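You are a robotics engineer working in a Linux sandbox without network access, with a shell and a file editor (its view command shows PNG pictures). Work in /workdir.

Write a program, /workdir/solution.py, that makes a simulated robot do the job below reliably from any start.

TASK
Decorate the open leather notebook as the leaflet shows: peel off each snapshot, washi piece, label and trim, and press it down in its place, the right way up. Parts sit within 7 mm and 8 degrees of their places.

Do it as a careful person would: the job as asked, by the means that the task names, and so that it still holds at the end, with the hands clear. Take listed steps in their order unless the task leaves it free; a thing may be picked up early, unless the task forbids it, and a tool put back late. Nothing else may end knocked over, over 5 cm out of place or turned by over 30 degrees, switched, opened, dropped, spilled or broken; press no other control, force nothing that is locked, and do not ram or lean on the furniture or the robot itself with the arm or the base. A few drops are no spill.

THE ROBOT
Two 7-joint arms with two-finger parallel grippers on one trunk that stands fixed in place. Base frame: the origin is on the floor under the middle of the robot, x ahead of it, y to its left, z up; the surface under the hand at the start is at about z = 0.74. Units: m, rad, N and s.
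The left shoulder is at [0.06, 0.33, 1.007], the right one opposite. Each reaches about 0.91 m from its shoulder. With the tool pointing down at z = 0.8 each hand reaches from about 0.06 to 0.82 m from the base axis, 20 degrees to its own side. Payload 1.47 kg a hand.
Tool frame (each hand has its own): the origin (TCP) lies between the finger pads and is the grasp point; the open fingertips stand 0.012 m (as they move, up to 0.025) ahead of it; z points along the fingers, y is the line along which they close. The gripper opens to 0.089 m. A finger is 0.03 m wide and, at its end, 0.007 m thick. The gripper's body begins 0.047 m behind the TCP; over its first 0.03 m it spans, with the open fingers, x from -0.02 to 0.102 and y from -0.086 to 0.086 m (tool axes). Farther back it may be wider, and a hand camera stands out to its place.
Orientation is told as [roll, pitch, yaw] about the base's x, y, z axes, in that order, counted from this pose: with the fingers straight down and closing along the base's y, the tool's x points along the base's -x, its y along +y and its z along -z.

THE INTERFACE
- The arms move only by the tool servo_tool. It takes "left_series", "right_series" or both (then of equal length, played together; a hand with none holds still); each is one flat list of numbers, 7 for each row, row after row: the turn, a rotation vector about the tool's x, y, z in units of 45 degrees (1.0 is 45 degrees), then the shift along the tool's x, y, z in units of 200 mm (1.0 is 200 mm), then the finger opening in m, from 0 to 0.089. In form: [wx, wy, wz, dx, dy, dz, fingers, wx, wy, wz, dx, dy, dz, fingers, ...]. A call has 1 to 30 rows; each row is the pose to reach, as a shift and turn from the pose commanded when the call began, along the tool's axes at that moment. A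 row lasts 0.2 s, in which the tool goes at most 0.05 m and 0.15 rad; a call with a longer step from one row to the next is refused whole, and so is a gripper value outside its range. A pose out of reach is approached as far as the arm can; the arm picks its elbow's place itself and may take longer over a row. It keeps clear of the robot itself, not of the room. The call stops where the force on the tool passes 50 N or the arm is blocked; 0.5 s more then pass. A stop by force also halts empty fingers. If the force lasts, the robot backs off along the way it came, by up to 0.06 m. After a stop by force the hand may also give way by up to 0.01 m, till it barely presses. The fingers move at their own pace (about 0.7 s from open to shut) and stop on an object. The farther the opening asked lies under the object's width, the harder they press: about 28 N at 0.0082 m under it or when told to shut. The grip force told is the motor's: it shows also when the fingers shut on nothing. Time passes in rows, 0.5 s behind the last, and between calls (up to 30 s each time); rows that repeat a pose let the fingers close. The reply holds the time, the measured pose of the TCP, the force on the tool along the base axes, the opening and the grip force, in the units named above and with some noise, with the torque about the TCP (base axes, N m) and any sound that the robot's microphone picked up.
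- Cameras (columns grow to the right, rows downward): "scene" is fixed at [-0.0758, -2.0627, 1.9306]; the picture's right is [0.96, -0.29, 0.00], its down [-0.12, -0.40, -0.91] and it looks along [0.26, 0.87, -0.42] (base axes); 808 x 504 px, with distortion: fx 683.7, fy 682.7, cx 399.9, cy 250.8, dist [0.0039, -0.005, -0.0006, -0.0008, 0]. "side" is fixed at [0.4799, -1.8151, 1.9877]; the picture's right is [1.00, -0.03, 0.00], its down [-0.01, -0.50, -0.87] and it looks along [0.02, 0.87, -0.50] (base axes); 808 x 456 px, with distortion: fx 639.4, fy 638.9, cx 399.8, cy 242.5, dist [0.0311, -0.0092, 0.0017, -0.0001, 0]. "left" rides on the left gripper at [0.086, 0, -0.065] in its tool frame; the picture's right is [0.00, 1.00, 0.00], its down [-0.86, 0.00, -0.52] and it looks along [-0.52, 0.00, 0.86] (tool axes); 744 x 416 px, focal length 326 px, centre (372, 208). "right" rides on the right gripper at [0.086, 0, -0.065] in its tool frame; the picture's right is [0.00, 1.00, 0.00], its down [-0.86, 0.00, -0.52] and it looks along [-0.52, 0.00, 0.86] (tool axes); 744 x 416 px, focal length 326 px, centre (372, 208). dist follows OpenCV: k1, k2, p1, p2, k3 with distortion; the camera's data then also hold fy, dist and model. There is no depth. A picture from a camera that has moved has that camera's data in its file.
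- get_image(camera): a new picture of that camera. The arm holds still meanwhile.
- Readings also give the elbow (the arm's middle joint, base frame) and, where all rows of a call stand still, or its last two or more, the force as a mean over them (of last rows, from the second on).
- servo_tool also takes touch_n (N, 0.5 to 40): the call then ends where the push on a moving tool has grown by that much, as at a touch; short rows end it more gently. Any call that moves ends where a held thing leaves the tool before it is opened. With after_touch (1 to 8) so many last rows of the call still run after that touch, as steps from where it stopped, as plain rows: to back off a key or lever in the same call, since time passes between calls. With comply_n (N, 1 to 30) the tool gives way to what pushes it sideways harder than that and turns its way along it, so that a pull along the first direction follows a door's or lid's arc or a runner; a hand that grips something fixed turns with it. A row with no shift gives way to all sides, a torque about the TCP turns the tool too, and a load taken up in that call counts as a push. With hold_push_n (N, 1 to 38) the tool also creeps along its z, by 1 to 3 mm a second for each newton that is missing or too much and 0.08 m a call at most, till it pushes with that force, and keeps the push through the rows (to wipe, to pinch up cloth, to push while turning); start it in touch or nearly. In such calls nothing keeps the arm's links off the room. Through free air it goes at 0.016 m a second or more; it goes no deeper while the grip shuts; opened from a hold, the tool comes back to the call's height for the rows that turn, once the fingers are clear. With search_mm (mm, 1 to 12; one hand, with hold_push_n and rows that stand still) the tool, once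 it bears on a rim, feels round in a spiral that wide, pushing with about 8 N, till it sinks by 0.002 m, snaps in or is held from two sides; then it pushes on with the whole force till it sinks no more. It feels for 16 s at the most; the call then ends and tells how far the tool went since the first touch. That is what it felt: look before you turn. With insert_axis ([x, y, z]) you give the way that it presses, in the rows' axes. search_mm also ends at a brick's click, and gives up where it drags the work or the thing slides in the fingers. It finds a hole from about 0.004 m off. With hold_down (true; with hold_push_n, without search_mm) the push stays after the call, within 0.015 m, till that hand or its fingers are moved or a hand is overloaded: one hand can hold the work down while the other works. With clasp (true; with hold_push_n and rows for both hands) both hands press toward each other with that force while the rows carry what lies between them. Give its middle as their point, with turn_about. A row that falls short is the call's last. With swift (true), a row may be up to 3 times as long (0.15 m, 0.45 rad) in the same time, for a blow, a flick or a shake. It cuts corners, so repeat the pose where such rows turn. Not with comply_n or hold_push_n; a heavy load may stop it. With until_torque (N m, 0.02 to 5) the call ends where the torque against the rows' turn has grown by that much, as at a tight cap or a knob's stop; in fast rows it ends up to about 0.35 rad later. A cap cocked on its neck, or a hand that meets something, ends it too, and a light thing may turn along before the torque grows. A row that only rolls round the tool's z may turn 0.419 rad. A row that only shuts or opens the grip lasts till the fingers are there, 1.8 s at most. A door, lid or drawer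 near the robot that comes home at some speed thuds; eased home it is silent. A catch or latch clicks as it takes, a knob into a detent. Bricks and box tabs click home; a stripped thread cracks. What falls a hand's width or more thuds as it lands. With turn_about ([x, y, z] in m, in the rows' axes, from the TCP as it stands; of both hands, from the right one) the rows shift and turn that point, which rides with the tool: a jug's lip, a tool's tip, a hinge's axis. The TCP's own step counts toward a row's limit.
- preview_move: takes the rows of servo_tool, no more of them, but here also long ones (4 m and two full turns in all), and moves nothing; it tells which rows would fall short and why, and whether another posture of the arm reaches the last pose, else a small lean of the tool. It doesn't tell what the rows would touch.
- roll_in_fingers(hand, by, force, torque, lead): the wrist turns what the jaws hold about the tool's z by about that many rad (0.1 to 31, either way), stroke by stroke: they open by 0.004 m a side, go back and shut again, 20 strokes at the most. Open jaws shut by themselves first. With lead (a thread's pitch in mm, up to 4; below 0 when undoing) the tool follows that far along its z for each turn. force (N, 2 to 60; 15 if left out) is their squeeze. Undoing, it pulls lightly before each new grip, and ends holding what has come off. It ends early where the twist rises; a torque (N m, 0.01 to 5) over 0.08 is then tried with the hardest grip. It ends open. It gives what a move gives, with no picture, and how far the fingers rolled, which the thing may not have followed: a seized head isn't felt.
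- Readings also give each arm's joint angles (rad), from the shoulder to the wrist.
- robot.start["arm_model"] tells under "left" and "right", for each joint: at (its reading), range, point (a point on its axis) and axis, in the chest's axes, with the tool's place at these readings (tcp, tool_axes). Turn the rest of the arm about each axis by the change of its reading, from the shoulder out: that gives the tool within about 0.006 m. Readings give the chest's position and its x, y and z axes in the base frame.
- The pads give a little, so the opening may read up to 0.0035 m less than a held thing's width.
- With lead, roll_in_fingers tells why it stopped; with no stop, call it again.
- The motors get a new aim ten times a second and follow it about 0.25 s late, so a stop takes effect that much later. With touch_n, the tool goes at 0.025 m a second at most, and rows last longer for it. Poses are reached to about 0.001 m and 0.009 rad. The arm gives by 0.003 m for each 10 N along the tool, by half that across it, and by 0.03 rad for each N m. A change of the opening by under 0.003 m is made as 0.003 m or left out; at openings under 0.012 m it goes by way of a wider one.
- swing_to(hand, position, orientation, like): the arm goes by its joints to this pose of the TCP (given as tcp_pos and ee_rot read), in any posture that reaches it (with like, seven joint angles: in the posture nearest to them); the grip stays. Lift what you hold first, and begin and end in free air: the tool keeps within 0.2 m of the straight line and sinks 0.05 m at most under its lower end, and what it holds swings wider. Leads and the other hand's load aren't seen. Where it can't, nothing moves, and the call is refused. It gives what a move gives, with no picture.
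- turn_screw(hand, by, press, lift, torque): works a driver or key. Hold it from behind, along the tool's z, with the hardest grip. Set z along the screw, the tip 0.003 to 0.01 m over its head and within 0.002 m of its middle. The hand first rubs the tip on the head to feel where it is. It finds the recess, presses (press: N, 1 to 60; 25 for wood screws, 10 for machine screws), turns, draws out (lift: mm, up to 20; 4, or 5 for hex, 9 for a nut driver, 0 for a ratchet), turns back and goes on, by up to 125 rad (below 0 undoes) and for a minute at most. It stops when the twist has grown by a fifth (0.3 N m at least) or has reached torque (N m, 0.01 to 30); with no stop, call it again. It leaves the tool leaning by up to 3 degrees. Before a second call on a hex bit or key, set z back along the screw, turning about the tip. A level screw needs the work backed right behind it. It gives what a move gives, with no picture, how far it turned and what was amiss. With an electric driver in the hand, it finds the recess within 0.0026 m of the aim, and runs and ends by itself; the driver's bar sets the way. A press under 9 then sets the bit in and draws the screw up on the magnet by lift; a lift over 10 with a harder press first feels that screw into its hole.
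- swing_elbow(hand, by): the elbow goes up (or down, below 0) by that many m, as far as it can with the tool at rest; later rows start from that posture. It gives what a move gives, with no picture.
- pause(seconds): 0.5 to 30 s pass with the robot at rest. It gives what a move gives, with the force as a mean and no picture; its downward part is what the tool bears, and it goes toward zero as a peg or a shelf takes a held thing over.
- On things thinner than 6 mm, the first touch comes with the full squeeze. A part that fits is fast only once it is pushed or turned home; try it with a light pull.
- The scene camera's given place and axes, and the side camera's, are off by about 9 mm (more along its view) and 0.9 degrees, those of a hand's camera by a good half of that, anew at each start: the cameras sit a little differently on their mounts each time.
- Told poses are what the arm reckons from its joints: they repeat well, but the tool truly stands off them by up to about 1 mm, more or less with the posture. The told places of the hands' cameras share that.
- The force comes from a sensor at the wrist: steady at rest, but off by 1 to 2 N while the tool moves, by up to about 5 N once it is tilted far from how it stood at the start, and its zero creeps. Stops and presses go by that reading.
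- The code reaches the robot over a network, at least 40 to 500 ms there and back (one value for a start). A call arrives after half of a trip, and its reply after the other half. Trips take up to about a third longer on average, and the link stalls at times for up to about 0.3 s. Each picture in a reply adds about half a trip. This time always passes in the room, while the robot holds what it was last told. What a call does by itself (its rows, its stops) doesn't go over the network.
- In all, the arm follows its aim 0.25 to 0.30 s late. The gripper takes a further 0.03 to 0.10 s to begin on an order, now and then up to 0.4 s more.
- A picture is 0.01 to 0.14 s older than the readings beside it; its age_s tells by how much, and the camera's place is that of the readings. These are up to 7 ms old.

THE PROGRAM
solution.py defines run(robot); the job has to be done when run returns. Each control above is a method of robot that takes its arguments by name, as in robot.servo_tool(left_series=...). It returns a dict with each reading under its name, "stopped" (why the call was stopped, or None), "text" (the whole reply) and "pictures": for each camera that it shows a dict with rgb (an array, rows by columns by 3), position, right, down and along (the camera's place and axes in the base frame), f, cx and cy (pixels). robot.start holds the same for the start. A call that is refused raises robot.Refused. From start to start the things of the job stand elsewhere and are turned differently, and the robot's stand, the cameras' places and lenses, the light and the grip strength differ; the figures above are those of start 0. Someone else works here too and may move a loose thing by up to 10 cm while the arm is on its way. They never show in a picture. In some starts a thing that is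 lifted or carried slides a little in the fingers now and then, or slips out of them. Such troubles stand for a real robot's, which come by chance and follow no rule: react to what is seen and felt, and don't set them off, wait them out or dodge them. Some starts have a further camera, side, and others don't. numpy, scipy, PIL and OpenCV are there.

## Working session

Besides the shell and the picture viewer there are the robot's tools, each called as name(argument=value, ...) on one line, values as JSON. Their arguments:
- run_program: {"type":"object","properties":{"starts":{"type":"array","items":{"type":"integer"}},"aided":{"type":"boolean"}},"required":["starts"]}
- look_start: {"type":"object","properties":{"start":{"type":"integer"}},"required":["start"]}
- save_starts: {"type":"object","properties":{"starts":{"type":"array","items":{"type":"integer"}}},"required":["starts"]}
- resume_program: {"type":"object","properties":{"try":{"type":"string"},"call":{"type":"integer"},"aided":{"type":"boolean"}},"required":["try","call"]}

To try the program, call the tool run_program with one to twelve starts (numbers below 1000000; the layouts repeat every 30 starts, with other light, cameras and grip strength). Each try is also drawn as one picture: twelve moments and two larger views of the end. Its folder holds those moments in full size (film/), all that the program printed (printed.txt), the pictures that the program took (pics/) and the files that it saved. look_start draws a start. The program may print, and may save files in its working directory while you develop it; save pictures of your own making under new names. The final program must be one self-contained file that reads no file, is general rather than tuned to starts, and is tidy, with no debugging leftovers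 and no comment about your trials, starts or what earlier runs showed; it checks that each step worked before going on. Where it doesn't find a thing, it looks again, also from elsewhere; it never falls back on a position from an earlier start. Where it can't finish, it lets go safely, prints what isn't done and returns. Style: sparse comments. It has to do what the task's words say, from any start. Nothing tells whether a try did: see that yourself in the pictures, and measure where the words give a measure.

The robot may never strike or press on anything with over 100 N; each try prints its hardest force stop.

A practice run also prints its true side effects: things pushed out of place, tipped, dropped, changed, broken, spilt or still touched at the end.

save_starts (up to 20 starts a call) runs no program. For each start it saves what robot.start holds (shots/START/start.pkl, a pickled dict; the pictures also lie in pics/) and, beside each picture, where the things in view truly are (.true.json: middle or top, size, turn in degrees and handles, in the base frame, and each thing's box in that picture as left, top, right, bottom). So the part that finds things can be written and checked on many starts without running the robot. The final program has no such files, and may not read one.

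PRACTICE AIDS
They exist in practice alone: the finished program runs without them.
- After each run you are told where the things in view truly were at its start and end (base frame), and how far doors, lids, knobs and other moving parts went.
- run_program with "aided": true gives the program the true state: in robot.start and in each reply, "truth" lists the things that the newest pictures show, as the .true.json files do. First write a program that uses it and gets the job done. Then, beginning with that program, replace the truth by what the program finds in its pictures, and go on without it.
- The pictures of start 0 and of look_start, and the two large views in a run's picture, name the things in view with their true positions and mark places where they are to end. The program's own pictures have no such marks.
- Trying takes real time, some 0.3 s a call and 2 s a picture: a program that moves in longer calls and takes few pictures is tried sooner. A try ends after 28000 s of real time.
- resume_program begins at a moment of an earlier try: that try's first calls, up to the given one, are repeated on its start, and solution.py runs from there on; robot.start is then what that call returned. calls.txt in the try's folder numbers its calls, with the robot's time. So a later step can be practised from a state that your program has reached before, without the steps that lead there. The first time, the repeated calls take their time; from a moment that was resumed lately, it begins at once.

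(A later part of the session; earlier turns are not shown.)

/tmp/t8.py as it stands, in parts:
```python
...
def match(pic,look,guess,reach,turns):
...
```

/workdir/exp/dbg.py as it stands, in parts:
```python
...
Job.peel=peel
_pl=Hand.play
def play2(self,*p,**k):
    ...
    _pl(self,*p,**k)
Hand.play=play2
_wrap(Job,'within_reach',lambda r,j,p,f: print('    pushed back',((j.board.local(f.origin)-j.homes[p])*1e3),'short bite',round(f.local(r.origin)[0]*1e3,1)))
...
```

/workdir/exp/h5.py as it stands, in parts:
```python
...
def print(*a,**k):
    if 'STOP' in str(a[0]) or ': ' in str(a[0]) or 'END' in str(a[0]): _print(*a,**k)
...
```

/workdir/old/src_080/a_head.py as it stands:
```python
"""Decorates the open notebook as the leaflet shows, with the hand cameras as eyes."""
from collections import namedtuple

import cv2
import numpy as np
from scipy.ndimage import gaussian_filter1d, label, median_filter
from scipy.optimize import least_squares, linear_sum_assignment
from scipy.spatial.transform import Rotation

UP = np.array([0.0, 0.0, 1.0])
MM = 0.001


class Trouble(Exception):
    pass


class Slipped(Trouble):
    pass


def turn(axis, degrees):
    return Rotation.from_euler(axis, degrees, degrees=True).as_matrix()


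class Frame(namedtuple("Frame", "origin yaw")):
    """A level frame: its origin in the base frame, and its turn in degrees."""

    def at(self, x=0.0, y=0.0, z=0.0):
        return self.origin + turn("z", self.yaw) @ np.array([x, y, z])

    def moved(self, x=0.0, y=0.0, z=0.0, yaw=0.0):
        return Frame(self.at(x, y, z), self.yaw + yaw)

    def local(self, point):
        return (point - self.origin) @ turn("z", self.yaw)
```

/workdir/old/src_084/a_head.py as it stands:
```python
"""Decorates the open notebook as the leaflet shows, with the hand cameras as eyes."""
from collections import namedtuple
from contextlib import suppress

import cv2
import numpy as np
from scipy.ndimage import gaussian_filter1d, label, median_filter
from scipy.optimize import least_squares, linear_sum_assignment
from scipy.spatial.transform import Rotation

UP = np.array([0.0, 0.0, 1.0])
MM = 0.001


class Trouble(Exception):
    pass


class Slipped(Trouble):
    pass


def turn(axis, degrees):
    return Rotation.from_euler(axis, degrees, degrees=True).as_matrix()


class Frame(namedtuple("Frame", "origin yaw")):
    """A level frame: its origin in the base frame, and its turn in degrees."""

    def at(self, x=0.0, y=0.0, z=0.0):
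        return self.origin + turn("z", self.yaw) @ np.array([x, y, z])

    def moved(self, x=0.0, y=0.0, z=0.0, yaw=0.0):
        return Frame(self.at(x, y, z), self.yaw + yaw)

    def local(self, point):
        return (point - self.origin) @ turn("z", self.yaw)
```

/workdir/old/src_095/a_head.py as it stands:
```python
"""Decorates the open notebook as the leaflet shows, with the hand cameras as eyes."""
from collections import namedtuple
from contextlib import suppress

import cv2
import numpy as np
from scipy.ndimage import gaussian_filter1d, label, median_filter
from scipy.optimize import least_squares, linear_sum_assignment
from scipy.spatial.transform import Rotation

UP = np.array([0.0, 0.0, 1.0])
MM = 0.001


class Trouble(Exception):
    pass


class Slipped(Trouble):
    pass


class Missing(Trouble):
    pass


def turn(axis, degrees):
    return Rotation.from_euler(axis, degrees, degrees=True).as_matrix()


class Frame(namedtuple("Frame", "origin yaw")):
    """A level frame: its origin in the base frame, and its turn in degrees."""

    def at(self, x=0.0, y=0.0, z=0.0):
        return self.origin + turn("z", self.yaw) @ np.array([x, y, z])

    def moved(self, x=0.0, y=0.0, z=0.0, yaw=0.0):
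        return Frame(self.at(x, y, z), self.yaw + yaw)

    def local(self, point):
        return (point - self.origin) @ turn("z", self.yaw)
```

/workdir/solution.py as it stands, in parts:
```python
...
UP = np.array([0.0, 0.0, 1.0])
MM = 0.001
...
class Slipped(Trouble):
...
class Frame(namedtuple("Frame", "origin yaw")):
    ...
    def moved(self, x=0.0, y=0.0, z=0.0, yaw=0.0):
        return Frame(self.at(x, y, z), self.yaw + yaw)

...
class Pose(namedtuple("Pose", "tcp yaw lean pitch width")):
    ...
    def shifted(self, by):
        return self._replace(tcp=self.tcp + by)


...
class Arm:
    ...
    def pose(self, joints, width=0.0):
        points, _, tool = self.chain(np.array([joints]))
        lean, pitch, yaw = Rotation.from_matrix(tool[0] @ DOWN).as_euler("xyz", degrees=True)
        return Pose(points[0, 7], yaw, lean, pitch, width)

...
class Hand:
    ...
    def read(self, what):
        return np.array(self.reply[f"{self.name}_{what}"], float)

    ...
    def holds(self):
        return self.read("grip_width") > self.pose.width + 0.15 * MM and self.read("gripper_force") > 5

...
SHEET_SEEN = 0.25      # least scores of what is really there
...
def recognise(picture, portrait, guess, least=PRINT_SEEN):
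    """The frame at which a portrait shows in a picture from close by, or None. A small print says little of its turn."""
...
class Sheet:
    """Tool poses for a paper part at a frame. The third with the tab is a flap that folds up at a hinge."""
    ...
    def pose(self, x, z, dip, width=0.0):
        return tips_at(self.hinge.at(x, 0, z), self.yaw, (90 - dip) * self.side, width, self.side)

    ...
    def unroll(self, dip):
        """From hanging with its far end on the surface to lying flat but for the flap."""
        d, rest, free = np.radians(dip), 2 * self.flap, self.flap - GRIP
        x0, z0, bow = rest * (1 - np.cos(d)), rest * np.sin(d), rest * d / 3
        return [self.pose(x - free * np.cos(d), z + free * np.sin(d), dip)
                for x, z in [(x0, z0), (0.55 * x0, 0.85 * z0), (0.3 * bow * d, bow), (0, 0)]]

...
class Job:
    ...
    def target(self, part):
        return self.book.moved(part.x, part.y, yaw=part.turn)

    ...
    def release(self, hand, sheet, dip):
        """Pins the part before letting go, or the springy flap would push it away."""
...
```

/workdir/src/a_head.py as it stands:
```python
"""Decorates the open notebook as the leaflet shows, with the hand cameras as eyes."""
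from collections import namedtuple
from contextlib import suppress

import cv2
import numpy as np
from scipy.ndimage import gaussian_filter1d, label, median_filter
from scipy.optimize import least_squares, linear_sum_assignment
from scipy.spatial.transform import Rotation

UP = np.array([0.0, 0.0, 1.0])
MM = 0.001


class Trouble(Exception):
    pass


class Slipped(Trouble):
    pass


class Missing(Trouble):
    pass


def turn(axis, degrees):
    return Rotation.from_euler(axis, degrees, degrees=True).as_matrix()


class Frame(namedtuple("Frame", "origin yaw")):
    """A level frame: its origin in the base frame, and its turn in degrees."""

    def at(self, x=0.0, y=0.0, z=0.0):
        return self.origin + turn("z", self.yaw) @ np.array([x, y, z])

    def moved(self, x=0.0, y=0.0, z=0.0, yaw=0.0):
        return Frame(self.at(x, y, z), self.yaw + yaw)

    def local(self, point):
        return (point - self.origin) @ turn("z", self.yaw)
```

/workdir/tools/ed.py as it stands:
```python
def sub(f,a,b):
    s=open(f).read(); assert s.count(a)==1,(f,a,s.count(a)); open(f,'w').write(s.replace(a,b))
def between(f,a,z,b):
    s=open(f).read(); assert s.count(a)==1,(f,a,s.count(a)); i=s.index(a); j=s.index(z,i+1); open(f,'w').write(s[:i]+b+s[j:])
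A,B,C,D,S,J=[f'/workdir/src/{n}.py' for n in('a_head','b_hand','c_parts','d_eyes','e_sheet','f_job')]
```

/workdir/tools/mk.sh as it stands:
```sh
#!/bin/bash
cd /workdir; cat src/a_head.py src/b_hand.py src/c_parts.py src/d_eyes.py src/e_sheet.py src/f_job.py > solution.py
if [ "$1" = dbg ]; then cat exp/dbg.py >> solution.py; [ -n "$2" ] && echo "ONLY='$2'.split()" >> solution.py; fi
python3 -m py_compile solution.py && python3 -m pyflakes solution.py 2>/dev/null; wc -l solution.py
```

run_program(starts=[3,8], aided=true)

```text
start 3: the program ran to its end; ended at 1895 s after 1027 calls; force stops 0; side effects: spread floral on the floor; spread summer is still touched; spread love is still touched; picture: runs/099_start3/film.png
truly, at the start (base frame, m): small lake snapshot middle [0.598, 0.347, 0.819], turned -90.0 degrees; small meadow snapshot middle [0.586, 0.242, 0.819], turned -90.0 degrees; small sunset snapshot middle [0.586, -0.142, 0.819], turned -90.0 degrees; small snow snapshot middle [0.596, -0.247, 0.819], turned -90.0 degrees; long beige washi piece middle [0.448, 0.265, 0.787], turned 0.0 degrees; long teal washi piece middle [0.448, 0.215, 0.787], turned 0.0 degrees; long red washi piece middle [0.448, -0.115, 0.787], turned 0.0 degrees; long blue washi piece middle [0.448, -0.165, 0.787], turned 0.0 degrees; yellow caption label middle [0.585, 0.432, 0.819], turned 0.0 degrees; pink caption label middle [0.585, -0.332, 0.819], turned 0.0 degrees; stick-on wax seal middle [0.437, 0.34, 0.79], turned -90.0 degrees; stick-on gold star middle [0.438, 0.41, 0.79], turned -90.0 degrees; stick-on purple heart middle [0.437, -0.24, 0.79], turned -90.0 degrees; stick-on mint button middle [0.437, -0.31, 0.79], turned -90.0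 degrees; sticker project board middle [0.505, 0.05, 0.779], turned -90.0 degrees; open leather notebook middle [0.54, 0.05, 0.75], turned -90.0 degrees
truly, at the end (base frame, m): small lake snapshot middle [0.578, 0.369, 0.801], turned -84.0 degrees; small meadow snapshot middle [0.571, 0.357, 0.774], turned 90.0 degrees; small sunset snapshot middle [0.541, 0.273, 0.748], turned 37.0 degrees; small snow snapshot middle [0.52, -0.017, 0.753], turned -90.0 degrees; long beige washi piece middle [0.418, 0.037, 0.752], turned -88.0 degrees; long teal washi piece middle [-0.333, -0.69, 0.0], turned 0.0 degrees; long red washi piece middle [0.541, 0.445, 0.747], turned -79.0 degrees; long blue washi piece middle [0.42, 0.041, 0.756], turned -83.0 degrees; yellow caption label middle [0.376, 0.374, 1.271], turned 24.0 degrees; pink caption label middle [0.378, -0.285, 1.27], turned 3.0 degrees; stick-on wax seal middle [0.441, 0.34, 0.79], turned -90.0 degrees; stick-on gold star middle [0.443, 0.41, 0.79], turned -90.0 degrees; stick-on purple heart middle [0.438, -0.24, 0.79], turned -90.0 degrees; stick-on mint button middle [0.438, -0.31, 0.79], turned -90.0 degrees
-0.5] 0.0
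  shelved 2 of 2 missing [] max err 690.3515352128469
      outline 0.13
    [1657s #896] onpage NONE TRUE OFF [354.2  92.2 144. ] -72.0
[1657s #896] seek pink label z 0 err [ -22.4 -364.1 -144.5] 72.0 tilt 92
[1667s #899] pink label left 270 1 38 74
    [1669s #901] onpage NONE TRUE OFF [267.2 -70.8 491. ] 134.0
pink label: it does not show where it should
[1685s #912] spot_book True 0.67 [ 1.  -1.  -0.5] 0.0
  shelved 2 of 2 missing [] max err 713.1001085785359
      outline 0.13
    [1704s #921] onpage NONE TRUE OFF [353.2  88.2 142. ] -65.0
[1704s #921] seek pink label z 0 err [ -69.8 -356.1 -142.5] 65.0 tilt 92
[1716s #926] pink label left 90 -1 38 68
    [1717s #928] onpage NONE TRUE OFF [263.2 -72.8 491. ] 118.0
pink label: it does not show where it should
[1732s #935] yellow label left 270 1 38 68
    [1732s #936] pinpoint 0.61 from guess [ 0.  -1.5  0. ] 0.0 err [ 0.3  0.1 -0.5] -0.5 
    pushed back [0. 0. 0.] short bite 0.0
    SLIPPING yellow 0.6 3 5
yellow label: forced
[1762s #954] spot_book True 0.68 [ 1.   3.  -0.5] 0.0
  shelved 0 of 1 missing ['yellow label'] max err 0
      outline -0.39
    [1780s #963] onpage NONE TRUE OFF [-265.8   83.1  144. ] -72.0
[1780s #963] seek yellow label z 0 err [ 159.3  224.6 -144.5] 72.0 tilt 85
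[1788s #965] yellow label left 270 1 38 74
    [1794s #970] onpage NONE TRUE OFF [-31.8  10.1  42. ] 83.0
yellow label: it does not show where it should
[1811s #982] spot_book True 0.68 [ 1.  -1.  -0.5] 0.0
  shelved 0 of 1 missing ['yellow label'] max err 0
      outline -0.39
    [1830s #991] onpage NONE TRUE OFF [-268.8   82.1  143. ] -71.0
[1830s #991] seek yellow label z 0 err [ 164.5  228.7 -143.5] 71.0 tilt 81
[1838s #994] yellow label right 270 1 38 68
    [1839s #996] onpage NONE TRUE OFF [-249.8  -80.9  491. ] 125.0
yellow label: it does not show where it should
[1858s #1008] spot_book True 0.68 [ 1.   3.  -0.5] 0.0
  shelved 0 of 1 missing ['yellow label'] max err 0
      outline -0.39
    [1877s #1017] onpage NONE TRUE OFF [-265.8   82.1  143. ] -73.0
[1877s #1017] seek yellow label z 0 err [ 154.4  227.6 -143.5] 73.0 tilt 86
[1886s #1020] yellow label right 270 1 38 74
    [1887s #1022] onpage NONE TRUE OFF [-251.8  -80.9  491. ] 113.0
yellow label: it does not show where it should
Not done: sunset snapshot, meadow snapshot, lake snapshot, teal washi, beige washi, blue washi, red washi, pink label, yellow label
END 1894.8 1027 193.5065597 book (array([543.9,  48.2, 752.5]), np.float64(-0.6))

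start 8: the program ran to its end; ended at 1987 s after 977 calls; force stops 0; side effects: spread vintage is still touched; spread love is still touched; picture: runs/099_start8/film.png
truly, at the start (base frame, m): small lake snapshot middle [0.548, 0.297, 0.819], turned -90.0 degrees; small meadow snapshot middle [0.536, 0.192, 0.819], turned -90.0 degrees; small sunset snapshot middle [0.536, -0.192, 0.819], turned -90.0 degrees; small snow snapshot middle [0.546, -0.297, 0.819], turned -90.0 degrees; long beige washi piece middle [0.398, 0.215, 0.787], turned 0.0 degrees; long teal washi piece middle [0.398, 0.165, 0.787], turned 0.0 degrees; long red washi piece middle [0.398, -0.165, 0.787], turned 0.0 degrees; long blue washi piece middle [0.398, -0.215, 0.787], turned 0.0 degrees; yellow caption label middle [0.535, 0.382, 0.819], turned 0.0 degrees; pink caption label middle [0.535, -0.382, 0.819], turned 0.0 degrees; stick-on wax seal middle [0.387, 0.29, 0.79], turned -90.0 degrees; stick-on gold star middle [0.388, 0.36, 0.79], turned -90.0 degrees; stick-on purple heart middle [0.387, -0.29, 0.79], turned -90.0 degrees; stick-on mint button middle [0.387, -0.36, 0.79], turned -90.0 degrees; sticker project board middle [0.455, 0.0, 0.779], turned -90.0 degrees; open leather notebook middle [0.49, 0.0, 0.75], turned -90.0 degrees
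truly, at the end (base frame, m): small lake snapshot middle [0.539, 0.072, 0.753], turned -88.0 degrees; small meadow snapshot middle [0.535, 0.015, 0.754], turned -80.0 degrees; small sunset snapshot middle [0.496, 0.158, 0.747], turned 174.0 degrees; small snow snapshot middle [0.49, -0.195, 0.747], turned -98.0 degrees; long beige washi piece middle [0.388, -0.285, 1.277], turned 9.0 degrees; long teal washi piece middle [0.498, -0.389, 0.747], turned 8.0 degrees; long red washi piece middle [0.458, 0.187, 0.776], turned -10.0 degrees; long blue washi piece middle [0.618, 0.111, 0.747], turned -159.0 degrees; yellow caption label middle [0.378, 0.374, 1.271], turned -1.0 degrees; pink caption label middle [0.379, -0.285, 1.27], turned 15.0 degrees; stick-on wax seal middle [0.387, 0.29, 0.79], turned -90.0 degrees; stick-on gold star middle [0.388, 0.36, 0.79], turned -90.0 degrees; stick-on purple heart middle [0.388, -0.29, 0.79], turned -90.0 degrees; stick-on mint button middle [0.388, -0.36, 0.79], turned -90.0 degrees
9 -0.3] 1.0
  shelved 2 of 2 missing [] max err 690.0023945727824
      outline 0.16
    [1736s #846] onpage NONE TRUE OFF [361.3  88.  144. ] -74.0
[1736s #846] seek pink label z 0 err [ -17.9 -370.  -144.3] 75.0 tilt 93
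[1745s #849] pink label left 270 1 38 74
    [1747s #851] onpage NONE TRUE OFF [216.2 -26.  494. ] 153.0
pink label: it does not show where it should
[1768s #864] spot_book True 0.65 [ 2.   0.9 -0.3] 1.0
  shelved 2 of 2 missing [] max err 708.8267795860011
      outline 0.16
    [1789s #873] onpage NONE TRUE OFF [361.2  86.  143. ] -71.0
[1789s #873] seek pink label z 0 err [ -39.2 -367.8 -143.3] 72.0 tilt 95
[1802s #878] pink label left 90 -1 38 68
    [1803s #880] onpage NONE TRUE OFF [215.4 -21.9 491. ] 110.0
pink label: it does not show where it should
[1820s #887] yellow label left 270 1 38 74
    [1820s #888] pinpoint 0.61 from guess [ 0.5 -0.4  0. ] 0.0 err [ 0.9 -0.3 -0.3] 0.0 
    pushed back [0. 0. 0.] short bite 0.0
    SLIPPING yellow 0.6 3 5
yellow label: forced
[1856s #908] spot_book True 0.65 [ 2.   0.9 -0.3] -2.0
  shelved 1 of 1 missing [] max err 326.6997686880476
      outline -0.33
    [1869s #915] onpage NONE TRUE OFF [-259.3  105.7  145. ] -92.0
[1869s #915] seek yellow label z 0 err [  92.1  258.8 -145.3] 90.0 tilt 89
[1878s #919] yellow label left 270 1 38 68
    [1879s #921] onpage NONE TRUE OFF [-31.4  14.7  42. ] 76.0
yellow label: it does not show where it should
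[1900s #934] spot_book True 0.65 [ 2.   0.9 -0.3] 1.0
  shelved 1 of 1 missing [] max err 322.51356786650206
      outline -0.34
    [1913s #941] onpage NONE TRUE OFF [-258.5  100.7  144. ] -89.0
[1913s #941] seek yellow label z 0 err [ 104.4  257.3 -144.3] 90.0 tilt 87
[1922s #944] yellow label right 270 1 38 68
    [1924s #946] onpage NONE TRUE OFF [-297.2   -6.   491. ] 88.0
yellow label: it does not show where it should
[1946s #959] spot_book True 0.65 [ 2.   0.9 -0.3] 1.0
  shelved 0 of 1 missing ['yellow label'] max err 0
      outline -0.35
    [1968s #968] onpage NONE TRUE OFF [-259.5  101.7  144. ] -91.0
[1968s #968] seek yellow label z 0 err [  96.4  261.8 -144.3] 92.0 tilt 91
[1978s #971] yellow label right 270 1 38 74
    [1979s #973] onpage NONE TRUE OFF [-297.2   -6.   492. ] 88.0
yellow label: it does not show where it should
Not done: snow snapshot, sunset snapshot, meadow snapshot, teal washi, beige washi, blue washi, red washi, pink label, yellow label
END 1987.0 977 193.323452282 book (array([483.2,   7.5, 752.7]), np.float64(1.9))
```

```bash
cd /workdir && tools/mk.sh
```

```text
1154 solution.py
```

```bash
cd /workdir && grep -v "press w\|shelved\|spot_book" runs/099_start3/printed.txt | sed 's/  */ /g' | cut -c1-150 | sed -n 3,42p; diff old/solution_095.py solution.py | head -90
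```

```text
[102s #54] snow snapshot left 90 -1 38 68
 [102s #55] pinpoint 0.6 from guess [-0.5 1.5 0. ] -0.5 err [ 0.6 0.3 -0.5] -0.5 
 pushed back [0. 0. 0.] short bite 0.0
 SLIPPING snow 0.3 2 7
snow snapshot: forced
 outline 0.57
 [151s #82] onpage [-0. -0.5 0. ] 0.0 TRUE OFF [ 75.7 -229.2 66. ] 0.0
[151s #82] seek snow snapshot z 66 err [-0.3 -1.5 -0.5] -0.2 tilt 0
[165s #85] snow snapshot left 90 -1 38 74
 [165s #86] pinpoint 0.6 from guess [1. 2. 0.] -0.5 err [ 0.7 0.5 -0.5] -0.8 
 pushed back [-3. 1.5 0. ] short bite 0.0
 [178s #93] peel w 0.4 q [ 0.7 0.8 0.5 1.2 -1.3 1.1 0.1] 
 [185s #98] flat [2.1 2.4 0. ] -2.0
 [185s #98] lay w 0.4 
 [195s #103] release w 31.2 -5,3,19 -5,2,16 1,-1,6
 [196s #105] onpage [1. 1. 0.] 0.0 TRUE OFF [0.7 0.8 0. ] 0.0
 [216s #115] onpage [1. 1. 0.] 0.0 TRUE OFF [0.7 0.8 0. ] 0.0
[227s #120] sunset snapshot left 270 1 38 68
 [227s #121] pinpoint 0.64 from guess [1. 0. 0.] 0.5 err [ 1.7 -1. -0.5] 0.2 
 pushed back [0. 0. 0.] short bite 0.0
 wiggle 3 [0.1 0.1 0.5]
 SLIPPING sunset 0.6 3 5
sunset snapshot: forced
 outline 0.13
 [282s #152] onpage [ 6. -3.5 0. ] 0.0 TRUE OFF [-248.1 388. 474. ] -75.0
[282s #152] seek sunset snapshot z 66 err [ 569.8 108.8 -408.5] 72.8 tilt 113
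[296s #157] sunset snapshot left 270 1 38 74
 [296s #158] pinpoint 0.21 from guess err 
sunset snapshot: it is not where it was seen
 outline 0.14
 [332s #177] onpage [ 6.5 -5. 0. ] 0.0 TRUE OFF [-248.1 390. 477. ] -71.0
[332s #177] seek sunset snapshot z 66 err [ 579. 68.2 -411.5] 68.8 tilt 119
[344s #180] sunset snapshot left 90 -1 38 68
 [344s #181] pinpoint 0.22 from guess err 
sunset snapshot: it is not where it was seen
 outline 0.14
 [381s #200] onpage [ 5. -4.5 0. ] 0.0 TRUE OFF [-249.1 381. 468. ] -88.0
[381s #200] seek sunset snapshot z 66 err [ 525.3 235.3 -402.5] 85.8 tilt 93
[393s #203] sunset snapshot left 90 -1 38 74
 [393s #204] pinpoint 0.21 from guess err 
54a55
> WIDE = 0.089
165c166
<         self.pose = Pose(None, 0.0, 0.0, 0.0, min(self.read("grip_width"), 0.089))
---
>         self.pose = Pose(None, 0.0, 0.0, 0.0, min(self.read("grip_width"), WIDE))
635a637
> LEAST_OVERHANG = 10 * MM
784c786
<         """Pictures from high up, with the hands to both sides of a spot."""
---
>         """Pictures from high up, with the hands to both sides of a spot. Empty fingers open, to hide less."""
787c789
<             hand.begin([Pose(spot, 0.0, 0.0, 0.0, hand.pose.width)], within=0.1)
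---
>             hand.begin([Pose(spot, 0.0, 0.0, 0.0, hand.pose.width if hand.holds() else WIDE)], within=0.1)
804c806
<         return self.overlook(self.hands, *self.book.at(-0.10 - 0.03 * count)[:2], 0.25 + 0.03 * count)
---
>         return self.overlook(self.hands, *self.book.at(0.015 * count - 0.10)[:2], 0.25 + 0.02 * count)
846c848
<                 pose = tips_at(self.book.at(-back, back * hand.sign / 2), self.book.yaw + yaw * hand.sign, lean, 0.089)
---
>                 pose = tips_at(self.book.at(-back, back * hand.sign / 2), self.book.yaw + yaw * hand.sign, lean, WIDE)
876a879,880
>         if part in self.laid:
>             return self.target(part)
878c882
<             return self.seek(part)
---
>             return self.seek_sheet(part) if part.shape == "paper" else self.seek_trim(part)
881,882d884
<         if part in self.portraits:
<             return self.target(part)
885c887,895
<     def seek(self, part):
---
>     def seek_sheet(self, part):
>         """Looks for a sheet that got away on its shelf; if it is not there, it may have come down in its place."""
>         home, hand = self.board.moved(*self.homes[part]), self.hands[int(self.homes[part][1] < 0)]
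>         self.make_room(hand)
>         pictures = self.overlook([hand], *home.at(-0.04)[:2], 0, 0.2)
>         match = search(pictures, outline_of(part), home, (0.035, 0.015), around(36, 2), MM, different, part.colour)
>         return recognise(pictures[0], self.portraits[part], match.frame) or self.target(part)
> 
>     def seek_trim(self, part):
936a947,954
>     def within_reach(self, part, frame):
>         """A sheet that has been pushed back is taken by less of its tab, so that the finger clears the shelf."""
>         place = self.board.local(frame.origin)
>         lacking = LEAST_OVERHANG - overhang(part) + place[0] - self.homes.setdefault(part, place)[0]
>         if lacking > 0.7 * BITE:
>             raise Trouble("it lies too far back on its shelf")
>         return frame.moved(-max(lacking, 0))
> 
1011c1029
<         self.peel(part, grasp, frame)
---
>         self.peel(part, grasp, self.within_reach(part, frame))
1111c1129
<                     hand.play(hand.pose._replace(width=min(float(hand.read("grip_width")) + 0.03, 0.089)))
---
>                     hand.play(hand.pose._replace(width=min(float(hand.read("grip_width")) + 0.03, WIDE)))
```

```bash
cd /workdir && grep -h -A2 "outline" runs/099*/printed.txt | grep -v "^--" | sed 's/  */ /g' | paste - - - | awk '{print $2, $0}' | sed -E 's/^([-0-9.]+) .*seek ([a-z]+) .* err \[ ?(.*)\] .*/\1 \2 \3/' | sort -u -k2,2 -k1,1 | tr '\n' '|' | cut -c1-2500
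cat > /tmp/e.py <<'EOF'
exec(open('/workdir/tools/ed.py').read())
sub(J,"        return recognise(pictures[0], self.portraits[part], match.frame) or self.target(part)\n",
      "        return match.frame if match.score > SHEET_SEEN else self.target(part)\n")
s=open('/workdir/exp/dbg.py').read()
i=s.index("_pl=Hand.play"); j=s.index("Hand.play=play2")
s=s[:i]+'''_pl=Hand.play; SRC=[]
_pe=Job.peel
def peel2(self,part,grasp,source): SRC[:]=grasp,source; _pe(self,part,grasp,source)
Job.peel=peel2
def play2(self,*p,**k):
    key=CUR[0] and CUR[0].name.split()[0]
    if k.get('step')==6*MM and len(p)==3 and key in globals().get('SLIP',{}) and self.holds():
        d=SLIP.pop(key)*MM; g,src=SRC; print('    SETTING BACK',key,d)
        _pl(self,self.pose.shifted(np.array([d,0,0])))
        sh=Sheet(CUR[0],src.moved(d),g); _pl(self,sh.unroll(g.pick)[-1].shifted(2*MM*UP))
        CUR[1].release(self,sh,g.pick); raise Slipped('forced')
    _pl(self,*p,**k)
'''+s[j:]
open('/workdir/exp/dbg.py','w').write(s)
EOF
python3 /tmp/e.py && tools/mk.sh dbg && cat >> solution.py <<'EOF'
_r2=run
def run(robot):
    global SLIP,ONLY
    k=int(robot.start['left_tcp_pos'][0]*1e4)%2
    SLIP=[dict(snow=12,meadow=15,teal=11,blue=16,yellow=16),dict(sunset=11,lake=15,beige=15,red=9,pink=14)][k]; ONLY=list(SLIP)
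    _r2(robot)
EOF
```

```text
0.07 beige -44.3 181.3 -114.5|0.08 beige -156.1 94.9 -114.5|0.18 beige 120.4 345.3 -464.3|0.19 beige 243.4 -280.9 -465.3|-0.05 blue -1.5 183.7 3.5|-0.08 blue 258.9 -181.3 -467.3|-0.09 blue 101.7 53.2 12.7|0.39 lake 17.2 -240.9 -16.5|0.4 lake 17.2 -240.9 -16.5|0.66 lake 1. 0.7 -0.3|0.75 lake 2. 0.9 -0.5|0.31 meadow 55.3 -58.2 -59.3|0.32 meadow 34.6 -60.9 -55.3|0.34 meadow 47.3 58.6 -55.5|0.46 meadow 1.7 0.2 -0.5|0.55 meadow 2.4 1. -0.5|0.13 pink -351.2 -59.8 -143.5|0.16 pink -22.5 -370.3 -144.3|0.08 red -200.2 433.4 -432.5|0.12 red 5.6 -244.9 5.7|0.13 red 28.5 -322.8 39.7|0.21 snow 81.3 -349.8 -451.3|0.57 snow -0.3 -1.5 -0.5|0.13 sunset 569.8 108.8 -408.5|0.14 sunset 579. 68.2 -411.5|0.19 sunset -239.9 459.1 -398.3|0.21 sunset -203.1 339. -465.3|0.27 teal 67.7 332.1 5.7|0.28 teal 67.7 332.1 5.7|0.34 teal 178.7 -301.6 -464.5|0.35 teal -166.3 -309.5 -464.5|-0.33 yellow 92.1 258.8 -145.3|-0.34 yellow 104.4 257.3 -144.3|-0.35 yellow 96.4 261.8 -144.3|-0.39 yellow 159.3 224.6 -144.5|
1299 solution.py
```

run_program(starts=[3,8], aided=true)

```text
start 3: the program ran to its end; ended at 907 s after 495 calls; force stops 0; side effects: none; picture: runs/100_start3/film.png
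truly, at the start (base frame, m): small lake snapshot middle [0.598, 0.347, 0.819], turned -90.0 degrees; small meadow snapshot middle [0.586, 0.242, 0.819], turned -90.0 degrees; small sunset snapshot middle [0.586, -0.142, 0.819], turned -90.0 degrees; small snow snapshot middle [0.596, -0.247, 0.819], turned -90.0 degrees; long beige washi piece middle [0.448, 0.265, 0.787], turned 0.0 degrees; long teal washi piece middle [0.448, 0.215, 0.787], turned 0.0 degrees; long red washi piece middle [0.448, -0.115, 0.787], turned 0.0 degrees; long blue washi piece middle [0.448, -0.165, 0.787], turned 0.0 degrees; yellow caption label middle [0.585, 0.432, 0.819], turned 0.0 degrees; pink caption label middle [0.585, -0.332, 0.819], turned 0.0 degrees; stick-on wax seal middle [0.437, 0.34, 0.79], turned -90.0 degrees; stick-on gold star middle [0.438, 0.41, 0.79], turned -90.0 degrees; stick-on purple heart middle [0.437, -0.24, 0.79], turned -90.0 degrees; stick-on mint button middle [0.437, -0.31, 0.79], turned -90.0 degrees; sticker project board middle [0.505, 0.05, 0.779], turned -90.0 degrees; open leather notebook middle [0.54, 0.05, 0.75], turned -90.0 degrees
truly, at the end (base frame, m): small lake snapshot middle [0.598, 0.347, 0.819], turned -90.0 degrees; small meadow snapshot middle [0.5, 0.103, 0.753], turned -90.0 degrees; small sunset snapshot middle [0.586, -0.142, 0.819], turned -90.0 degrees; small snow snapshot middle [0.516, -0.016, 0.753], turned -90.0 degrees; long beige washi piece middle [0.448, 0.265, 0.787], turned 0.0 degrees; long teal washi piece middle [0.568, -0.005, 0.753], turned -90.0 degrees; long red washi piece middle [0.448, -0.115, 0.787], turned 0.0 degrees; long blue washi piece middle [0.47, -0.164, 0.787], turned 0.0 degrees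; yellow caption label middle [0.454, 0.122, 0.753], turned -90.0 degrees; pink caption label middle [0.585, -0.332, 0.819], turned 0.0 degrees; stick-on wax seal middle [0.437, 0.34, 0.79], turned -90.0 degrees; stick-on gold star middle [0.438, 0.41, 0.79], turned -90.0 degrees; stick-on purple heart middle [0.436, -0.24, 0.79], turned -90.0 degrees; stick-on mint button middle [0.437, -0.31, 0.79], turned -90.0 degrees
 0.2 
    pushed back [0. 0. 0.] short bite 0.0
    SETTING BACK blue 0.016
    [632s #344] release w 32.3 -2,0,11 -1,2,16 0,0,21 0,3,8
blue washi: forced
[653s #357] spot_book True 0.69 [ 0.   2.  -0.7] 0.0
  shelved 2 of 2 missing [] max err 23.94570723127398
      outline 0.65
[672s #366] seek blue washi z 34 err [-0.4 -1.9 -0.7] -0.2 tilt 0
[685s #371] blue washi left 270 1 38 74
    [685s #372] pinpoint 0.59 from guess [1.5 2.5 0. ] 0.5 err [ 1.1  0.5 -0.7] 0.2 
blue washi: it lies too far back on its shelf
[703s #384] spot_book True 0.68 [ 0.   2.  -0.7] 0.0
  shelved 2 of 2 missing [] max err 22.446346889373928
      outline 0.65
[722s #393] seek blue washi z 34 err [-1.9 -1.9 -0.7] -0.2 tilt 0
[734s #396] blue washi left 90 -1 38 68
    [734s #397] pinpoint 0.62 from guess [1.5 2.5 0. ] 0.5 err [-0.4  0.6 -0.7] 0.2 
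blue washi: it lies too far back on its shelf
[752s #408] spot_book True 0.68 [ 0.   2.  -0.7] 0.0
  shelved 2 of 2 missing [] max err 23.94570723127398
      outline 0.65
[771s #417] seek blue washi z 34 err [-0.4 -1.9 -0.7] -0.2 tilt 0
[782s #420] blue washi left 90 -1 38 74
    [782s #421] pinpoint 0.6 from guess [-0.  3.  0.] 0.5 err [-0.4  1.1 -0.7] 0.2 
blue washi: it lies too far back on its shelf
[796s #430] yellow label left 270 1 38 68
    [796s #431] pinpoint 0.6 from guess [ 1.  -1.9  0. ] 0.0 err [ 1.7 -0.1 -0.7] -0.2 
    pushed back [0. 0. 0.] short bite 0.0
    SETTING BACK yellow 0.016
    [817s #443] release w 22.4 -4,0,14 -9,0,22 2,0,8
yellow label: forced
[834s #454] spot_book True 0.69 [ 0.   2.  -0.7] 0.0
  shelved 1 of 1 missing [] max err 17.395423908742245
      outline 0.5
[853s #463] seek yellow label z 66 err [ 0.7  0.8 -0.7] -2.2 tilt 0
[860s #465] yellow label left 270 1 38 74
    [860s #466] pinpoint 0.47 from guess [ 0.5 -0.5  0. ] 2.0 err [ 1.2  0.3 -0.7] -0.2 
    pushed back [17.5 -0.5  0. ] short bite -5.5
    [871s #473] peel w 0.4 q [-1.8 -1.3  1.4  2.5  2.1  1.2  0.2] 0,0,4
    [882s #480] flat [ 2.  -1.5  0. ] -1.0
    [882s #480] lay w 0.4 
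    [889s #484] release w 23.2 1,-2,3 -2,0,17 0,-2,9
    [890s #486] onpage [ 1.5 -2.   0. ] 0.0 TRUE OFF [2.2 0.1 0. ] 0.0
      odd press [-10.5   5.7  29.1] tip -0.3 cmd -10.5 [ 1.2  0.4 -0.7  2.3  0.4  0.6  0.2]
    [901s #491] press w 0.0 -10,6,29
    [902s #493] onpage [ 1. -2.  0.] 0.0 TRUE OFF [ 2.2 -0.9  0. ] 0.0
    ELBOW y 0.456 (room 0.432) q4 2.71
Not done: blue washi
END 906.5 495 87.349723535 book (array([541.8,  51. , 752.3]), np.float64(0.0))

start 8: the program ran to its end; ended at 995 s after 489 calls; force stops 0; side effects: none; picture: runs/100_start8/film.png
truly, at the start (base frame, m): small lake snapshot middle [0.548, 0.297, 0.819], turned -90.0 degrees; small meadow snapshot middle [0.536, 0.192, 0.819], turned -90.0 degrees; small sunset snapshot middle [0.536, -0.192, 0.819], turned -90.0 degrees; small snow snapshot middle [0.546, -0.297, 0.819], turned -90.0 degrees; long beige washi piece middle [0.398, 0.215, 0.787], turned 0.0 degrees; long teal washi piece middle [0.398, 0.165, 0.787], turned 0.0 degrees; long red washi piece middle [0.398, -0.165, 0.787], turned 0.0 degrees; long blue washi piece middle [0.398, -0.215, 0.787], turned 0.0 degrees; yellow caption label middle [0.535, 0.382, 0.819], turned 0.0 degrees; pink caption label middle [0.535, -0.382, 0.819], turned 0.0 degrees; stick-on wax seal middle [0.387, 0.29, 0.79], turned -90.0 degrees; stick-on gold star middle [0.388, 0.36, 0.79], turned -90.0 degrees; stick-on purple heart middle [0.387, -0.29, 0.79], turned -90.0 degrees; stick-on mint button middle [0.387, -0.36, 0.79], turned -90.0 degrees; sticker project board middle [0.455, 0.0, 0.779], turned -90.0 degrees; open leather notebook middle [0.49, 0.0, 0.75], turned -90.0 degrees
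truly, at the end (base frame, m): small lake snapshot middle [0.548, 0.297, 0.819], turned -90.0 degrees; small meadow snapshot middle [0.445, 0.062, 0.753], turned -90.0 degrees; small sunset snapshot middle [0.535, -0.192, 0.819], turned -90.0 degrees; small snow snapshot middle [0.46, -0.059, 0.753], turned -90.0 degrees; long beige washi piece middle [0.398, 0.216, 0.787], turned 0.0 degrees; long teal washi piece middle [0.523, -0.048, 0.753], turned -90.0 degrees; long red washi piece middle [0.397, -0.164, 0.787], turned 0.0 degrees; long blue washi piece middle [0.417, -0.214, 0.787], turned -2.0 degrees; yellow caption label middle [0.553, 0.382, 0.819], turned 0.0 degrees; pink caption label middle [0.534, -0.382, 0.819], turned 0.0 degrees; stick-on wax seal middle [0.387, 0.291, 0.79], turned -90.0 degrees; stick-on gold star middle [0.388, 0.361, 0.79], turned -90.0 degrees; stick-on purple heart middle [0.386, -0.29, 0.79], turned -90.0 degrees; stick-on mint button middle [0.386, -0.359, 0.79], turned -90.0 degrees
1 50 74
    [707s #352] pinpoint 0.63 from guess [0.  0.5 0. ] 0.5 err [ 1.   0.8 -0.2] 0.5 
    pushed back [16.   0.5  0. ] short bite -4.0
    [725s #359] peel w 0.0 q [ 0.6  0.5  0.7  1.7 -1.1  1.1  0.2] 
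blue washi: it is not between the fingers
[742s #369] spot_book True 0.68 [ 0.   3.  -0.2] 0.0
  shelved 2 of 2 missing [] max err 19.579007531852252
      outline 0.68
[756s #376] seek blue washi z 34 err [ 1.   0.3 -0.2] 0.0 tilt 0
[768s #379] blue washi left 90 -1 44 68
    [768s #380] pinpoint 0.62 from guess [-0.5  0.5  0. ] 0.5 err [ 0.5  0.8 -0.2] 0.5 
blue washi: it lies too far back on its shelf
[788s #391] spot_book True 0.67 [ 0.   3.  -0.2] 0.0
  shelved 2 of 2 missing [] max err 18.00243138946307
      outline 0.69
[809s #400] seek blue washi z 34 err [ 0.5  0.3 -0.2] 0.0 tilt 0
[821s #403] blue washi left 270 1 56 68
    [821s #404] pinpoint 0.62 from guess [ 1. -1.  0.] 0.5 err [ 1.5 -0.7 -0.2] 0.5 
blue washi: it lies too far back on its shelf
[835s #410] yellow label left 270 1 44 68
    [835s #411] pinpoint 0.6 from guess [ 1.  -0.4  0. ] 0.0 err [ 1.   0.6 -0.2] 0.0 
    pushed back [0. 0. 0.] short bite 0.0
    SETTING BACK yellow 0.016
    [859s #423] release w 22.1 -3,0,12 -6,-2,20 2,0,8
yellow label: forced
[874s #432] spot_book True 0.68 [ 0.   3.  -0.2] 0.0
  shelved 1 of 1 missing [] max err 19.502244381925113
      outline 0.5
[887s #439] seek yellow label z 66 err [-0.5  0.6 -0.2] -2.0 tilt 0
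[894s #441] yellow label left 270 1 38 74
    [894s #442] pinpoint 0.47 from guess [ 0.6 -1.   0. ] 2.0 err [ 0.1 -0.4 -0.2] 0.0 
yellow label: it lies too far back on its shelf
[914s #452] spot_book True 0.69 [ 4.   3.  -0.2] 0.0
  shelved 1 of 1 missing [] max err 19.526265283774304
      outline 0.49
[928s #459] seek yellow label z 66 err [-0.5  0.6 -0.2] 4.0 tilt 0
[939s #463] yellow label left 270 1 38 68
    [939s #464] pinpoint 0.47 from guess [ 1.  -0.5  0. ] -2.5 err [ 0.5  0.1 -0.2] 1.5 
yellow label: it lies too far back on its shelf
[959s #474] spot_book True 0.68 [ 4.   3.  -0.2] 0.0
  shelved 1 of 1 missing [] max err 19.526265283774304
      outline 0.51
[981s #483] seek yellow label z 66 err [-0.5  0.6 -0.2] -4.0 tilt 0
[989s #485] yellow label left 270 1 50 74
    [989s #486] pinpoint 0.46 from guess [ 0.5 -0.5  0. ] 4.5 err [ 0.   0.1 -0.2] 0.5 
yellow label: it lies too far back on its shelf
Not done: teal washi, blue washi, yellow label
END 995.3 489 92.724946341 book (array([488. ,  12. , 752.8]), np.float64(0.0))
```

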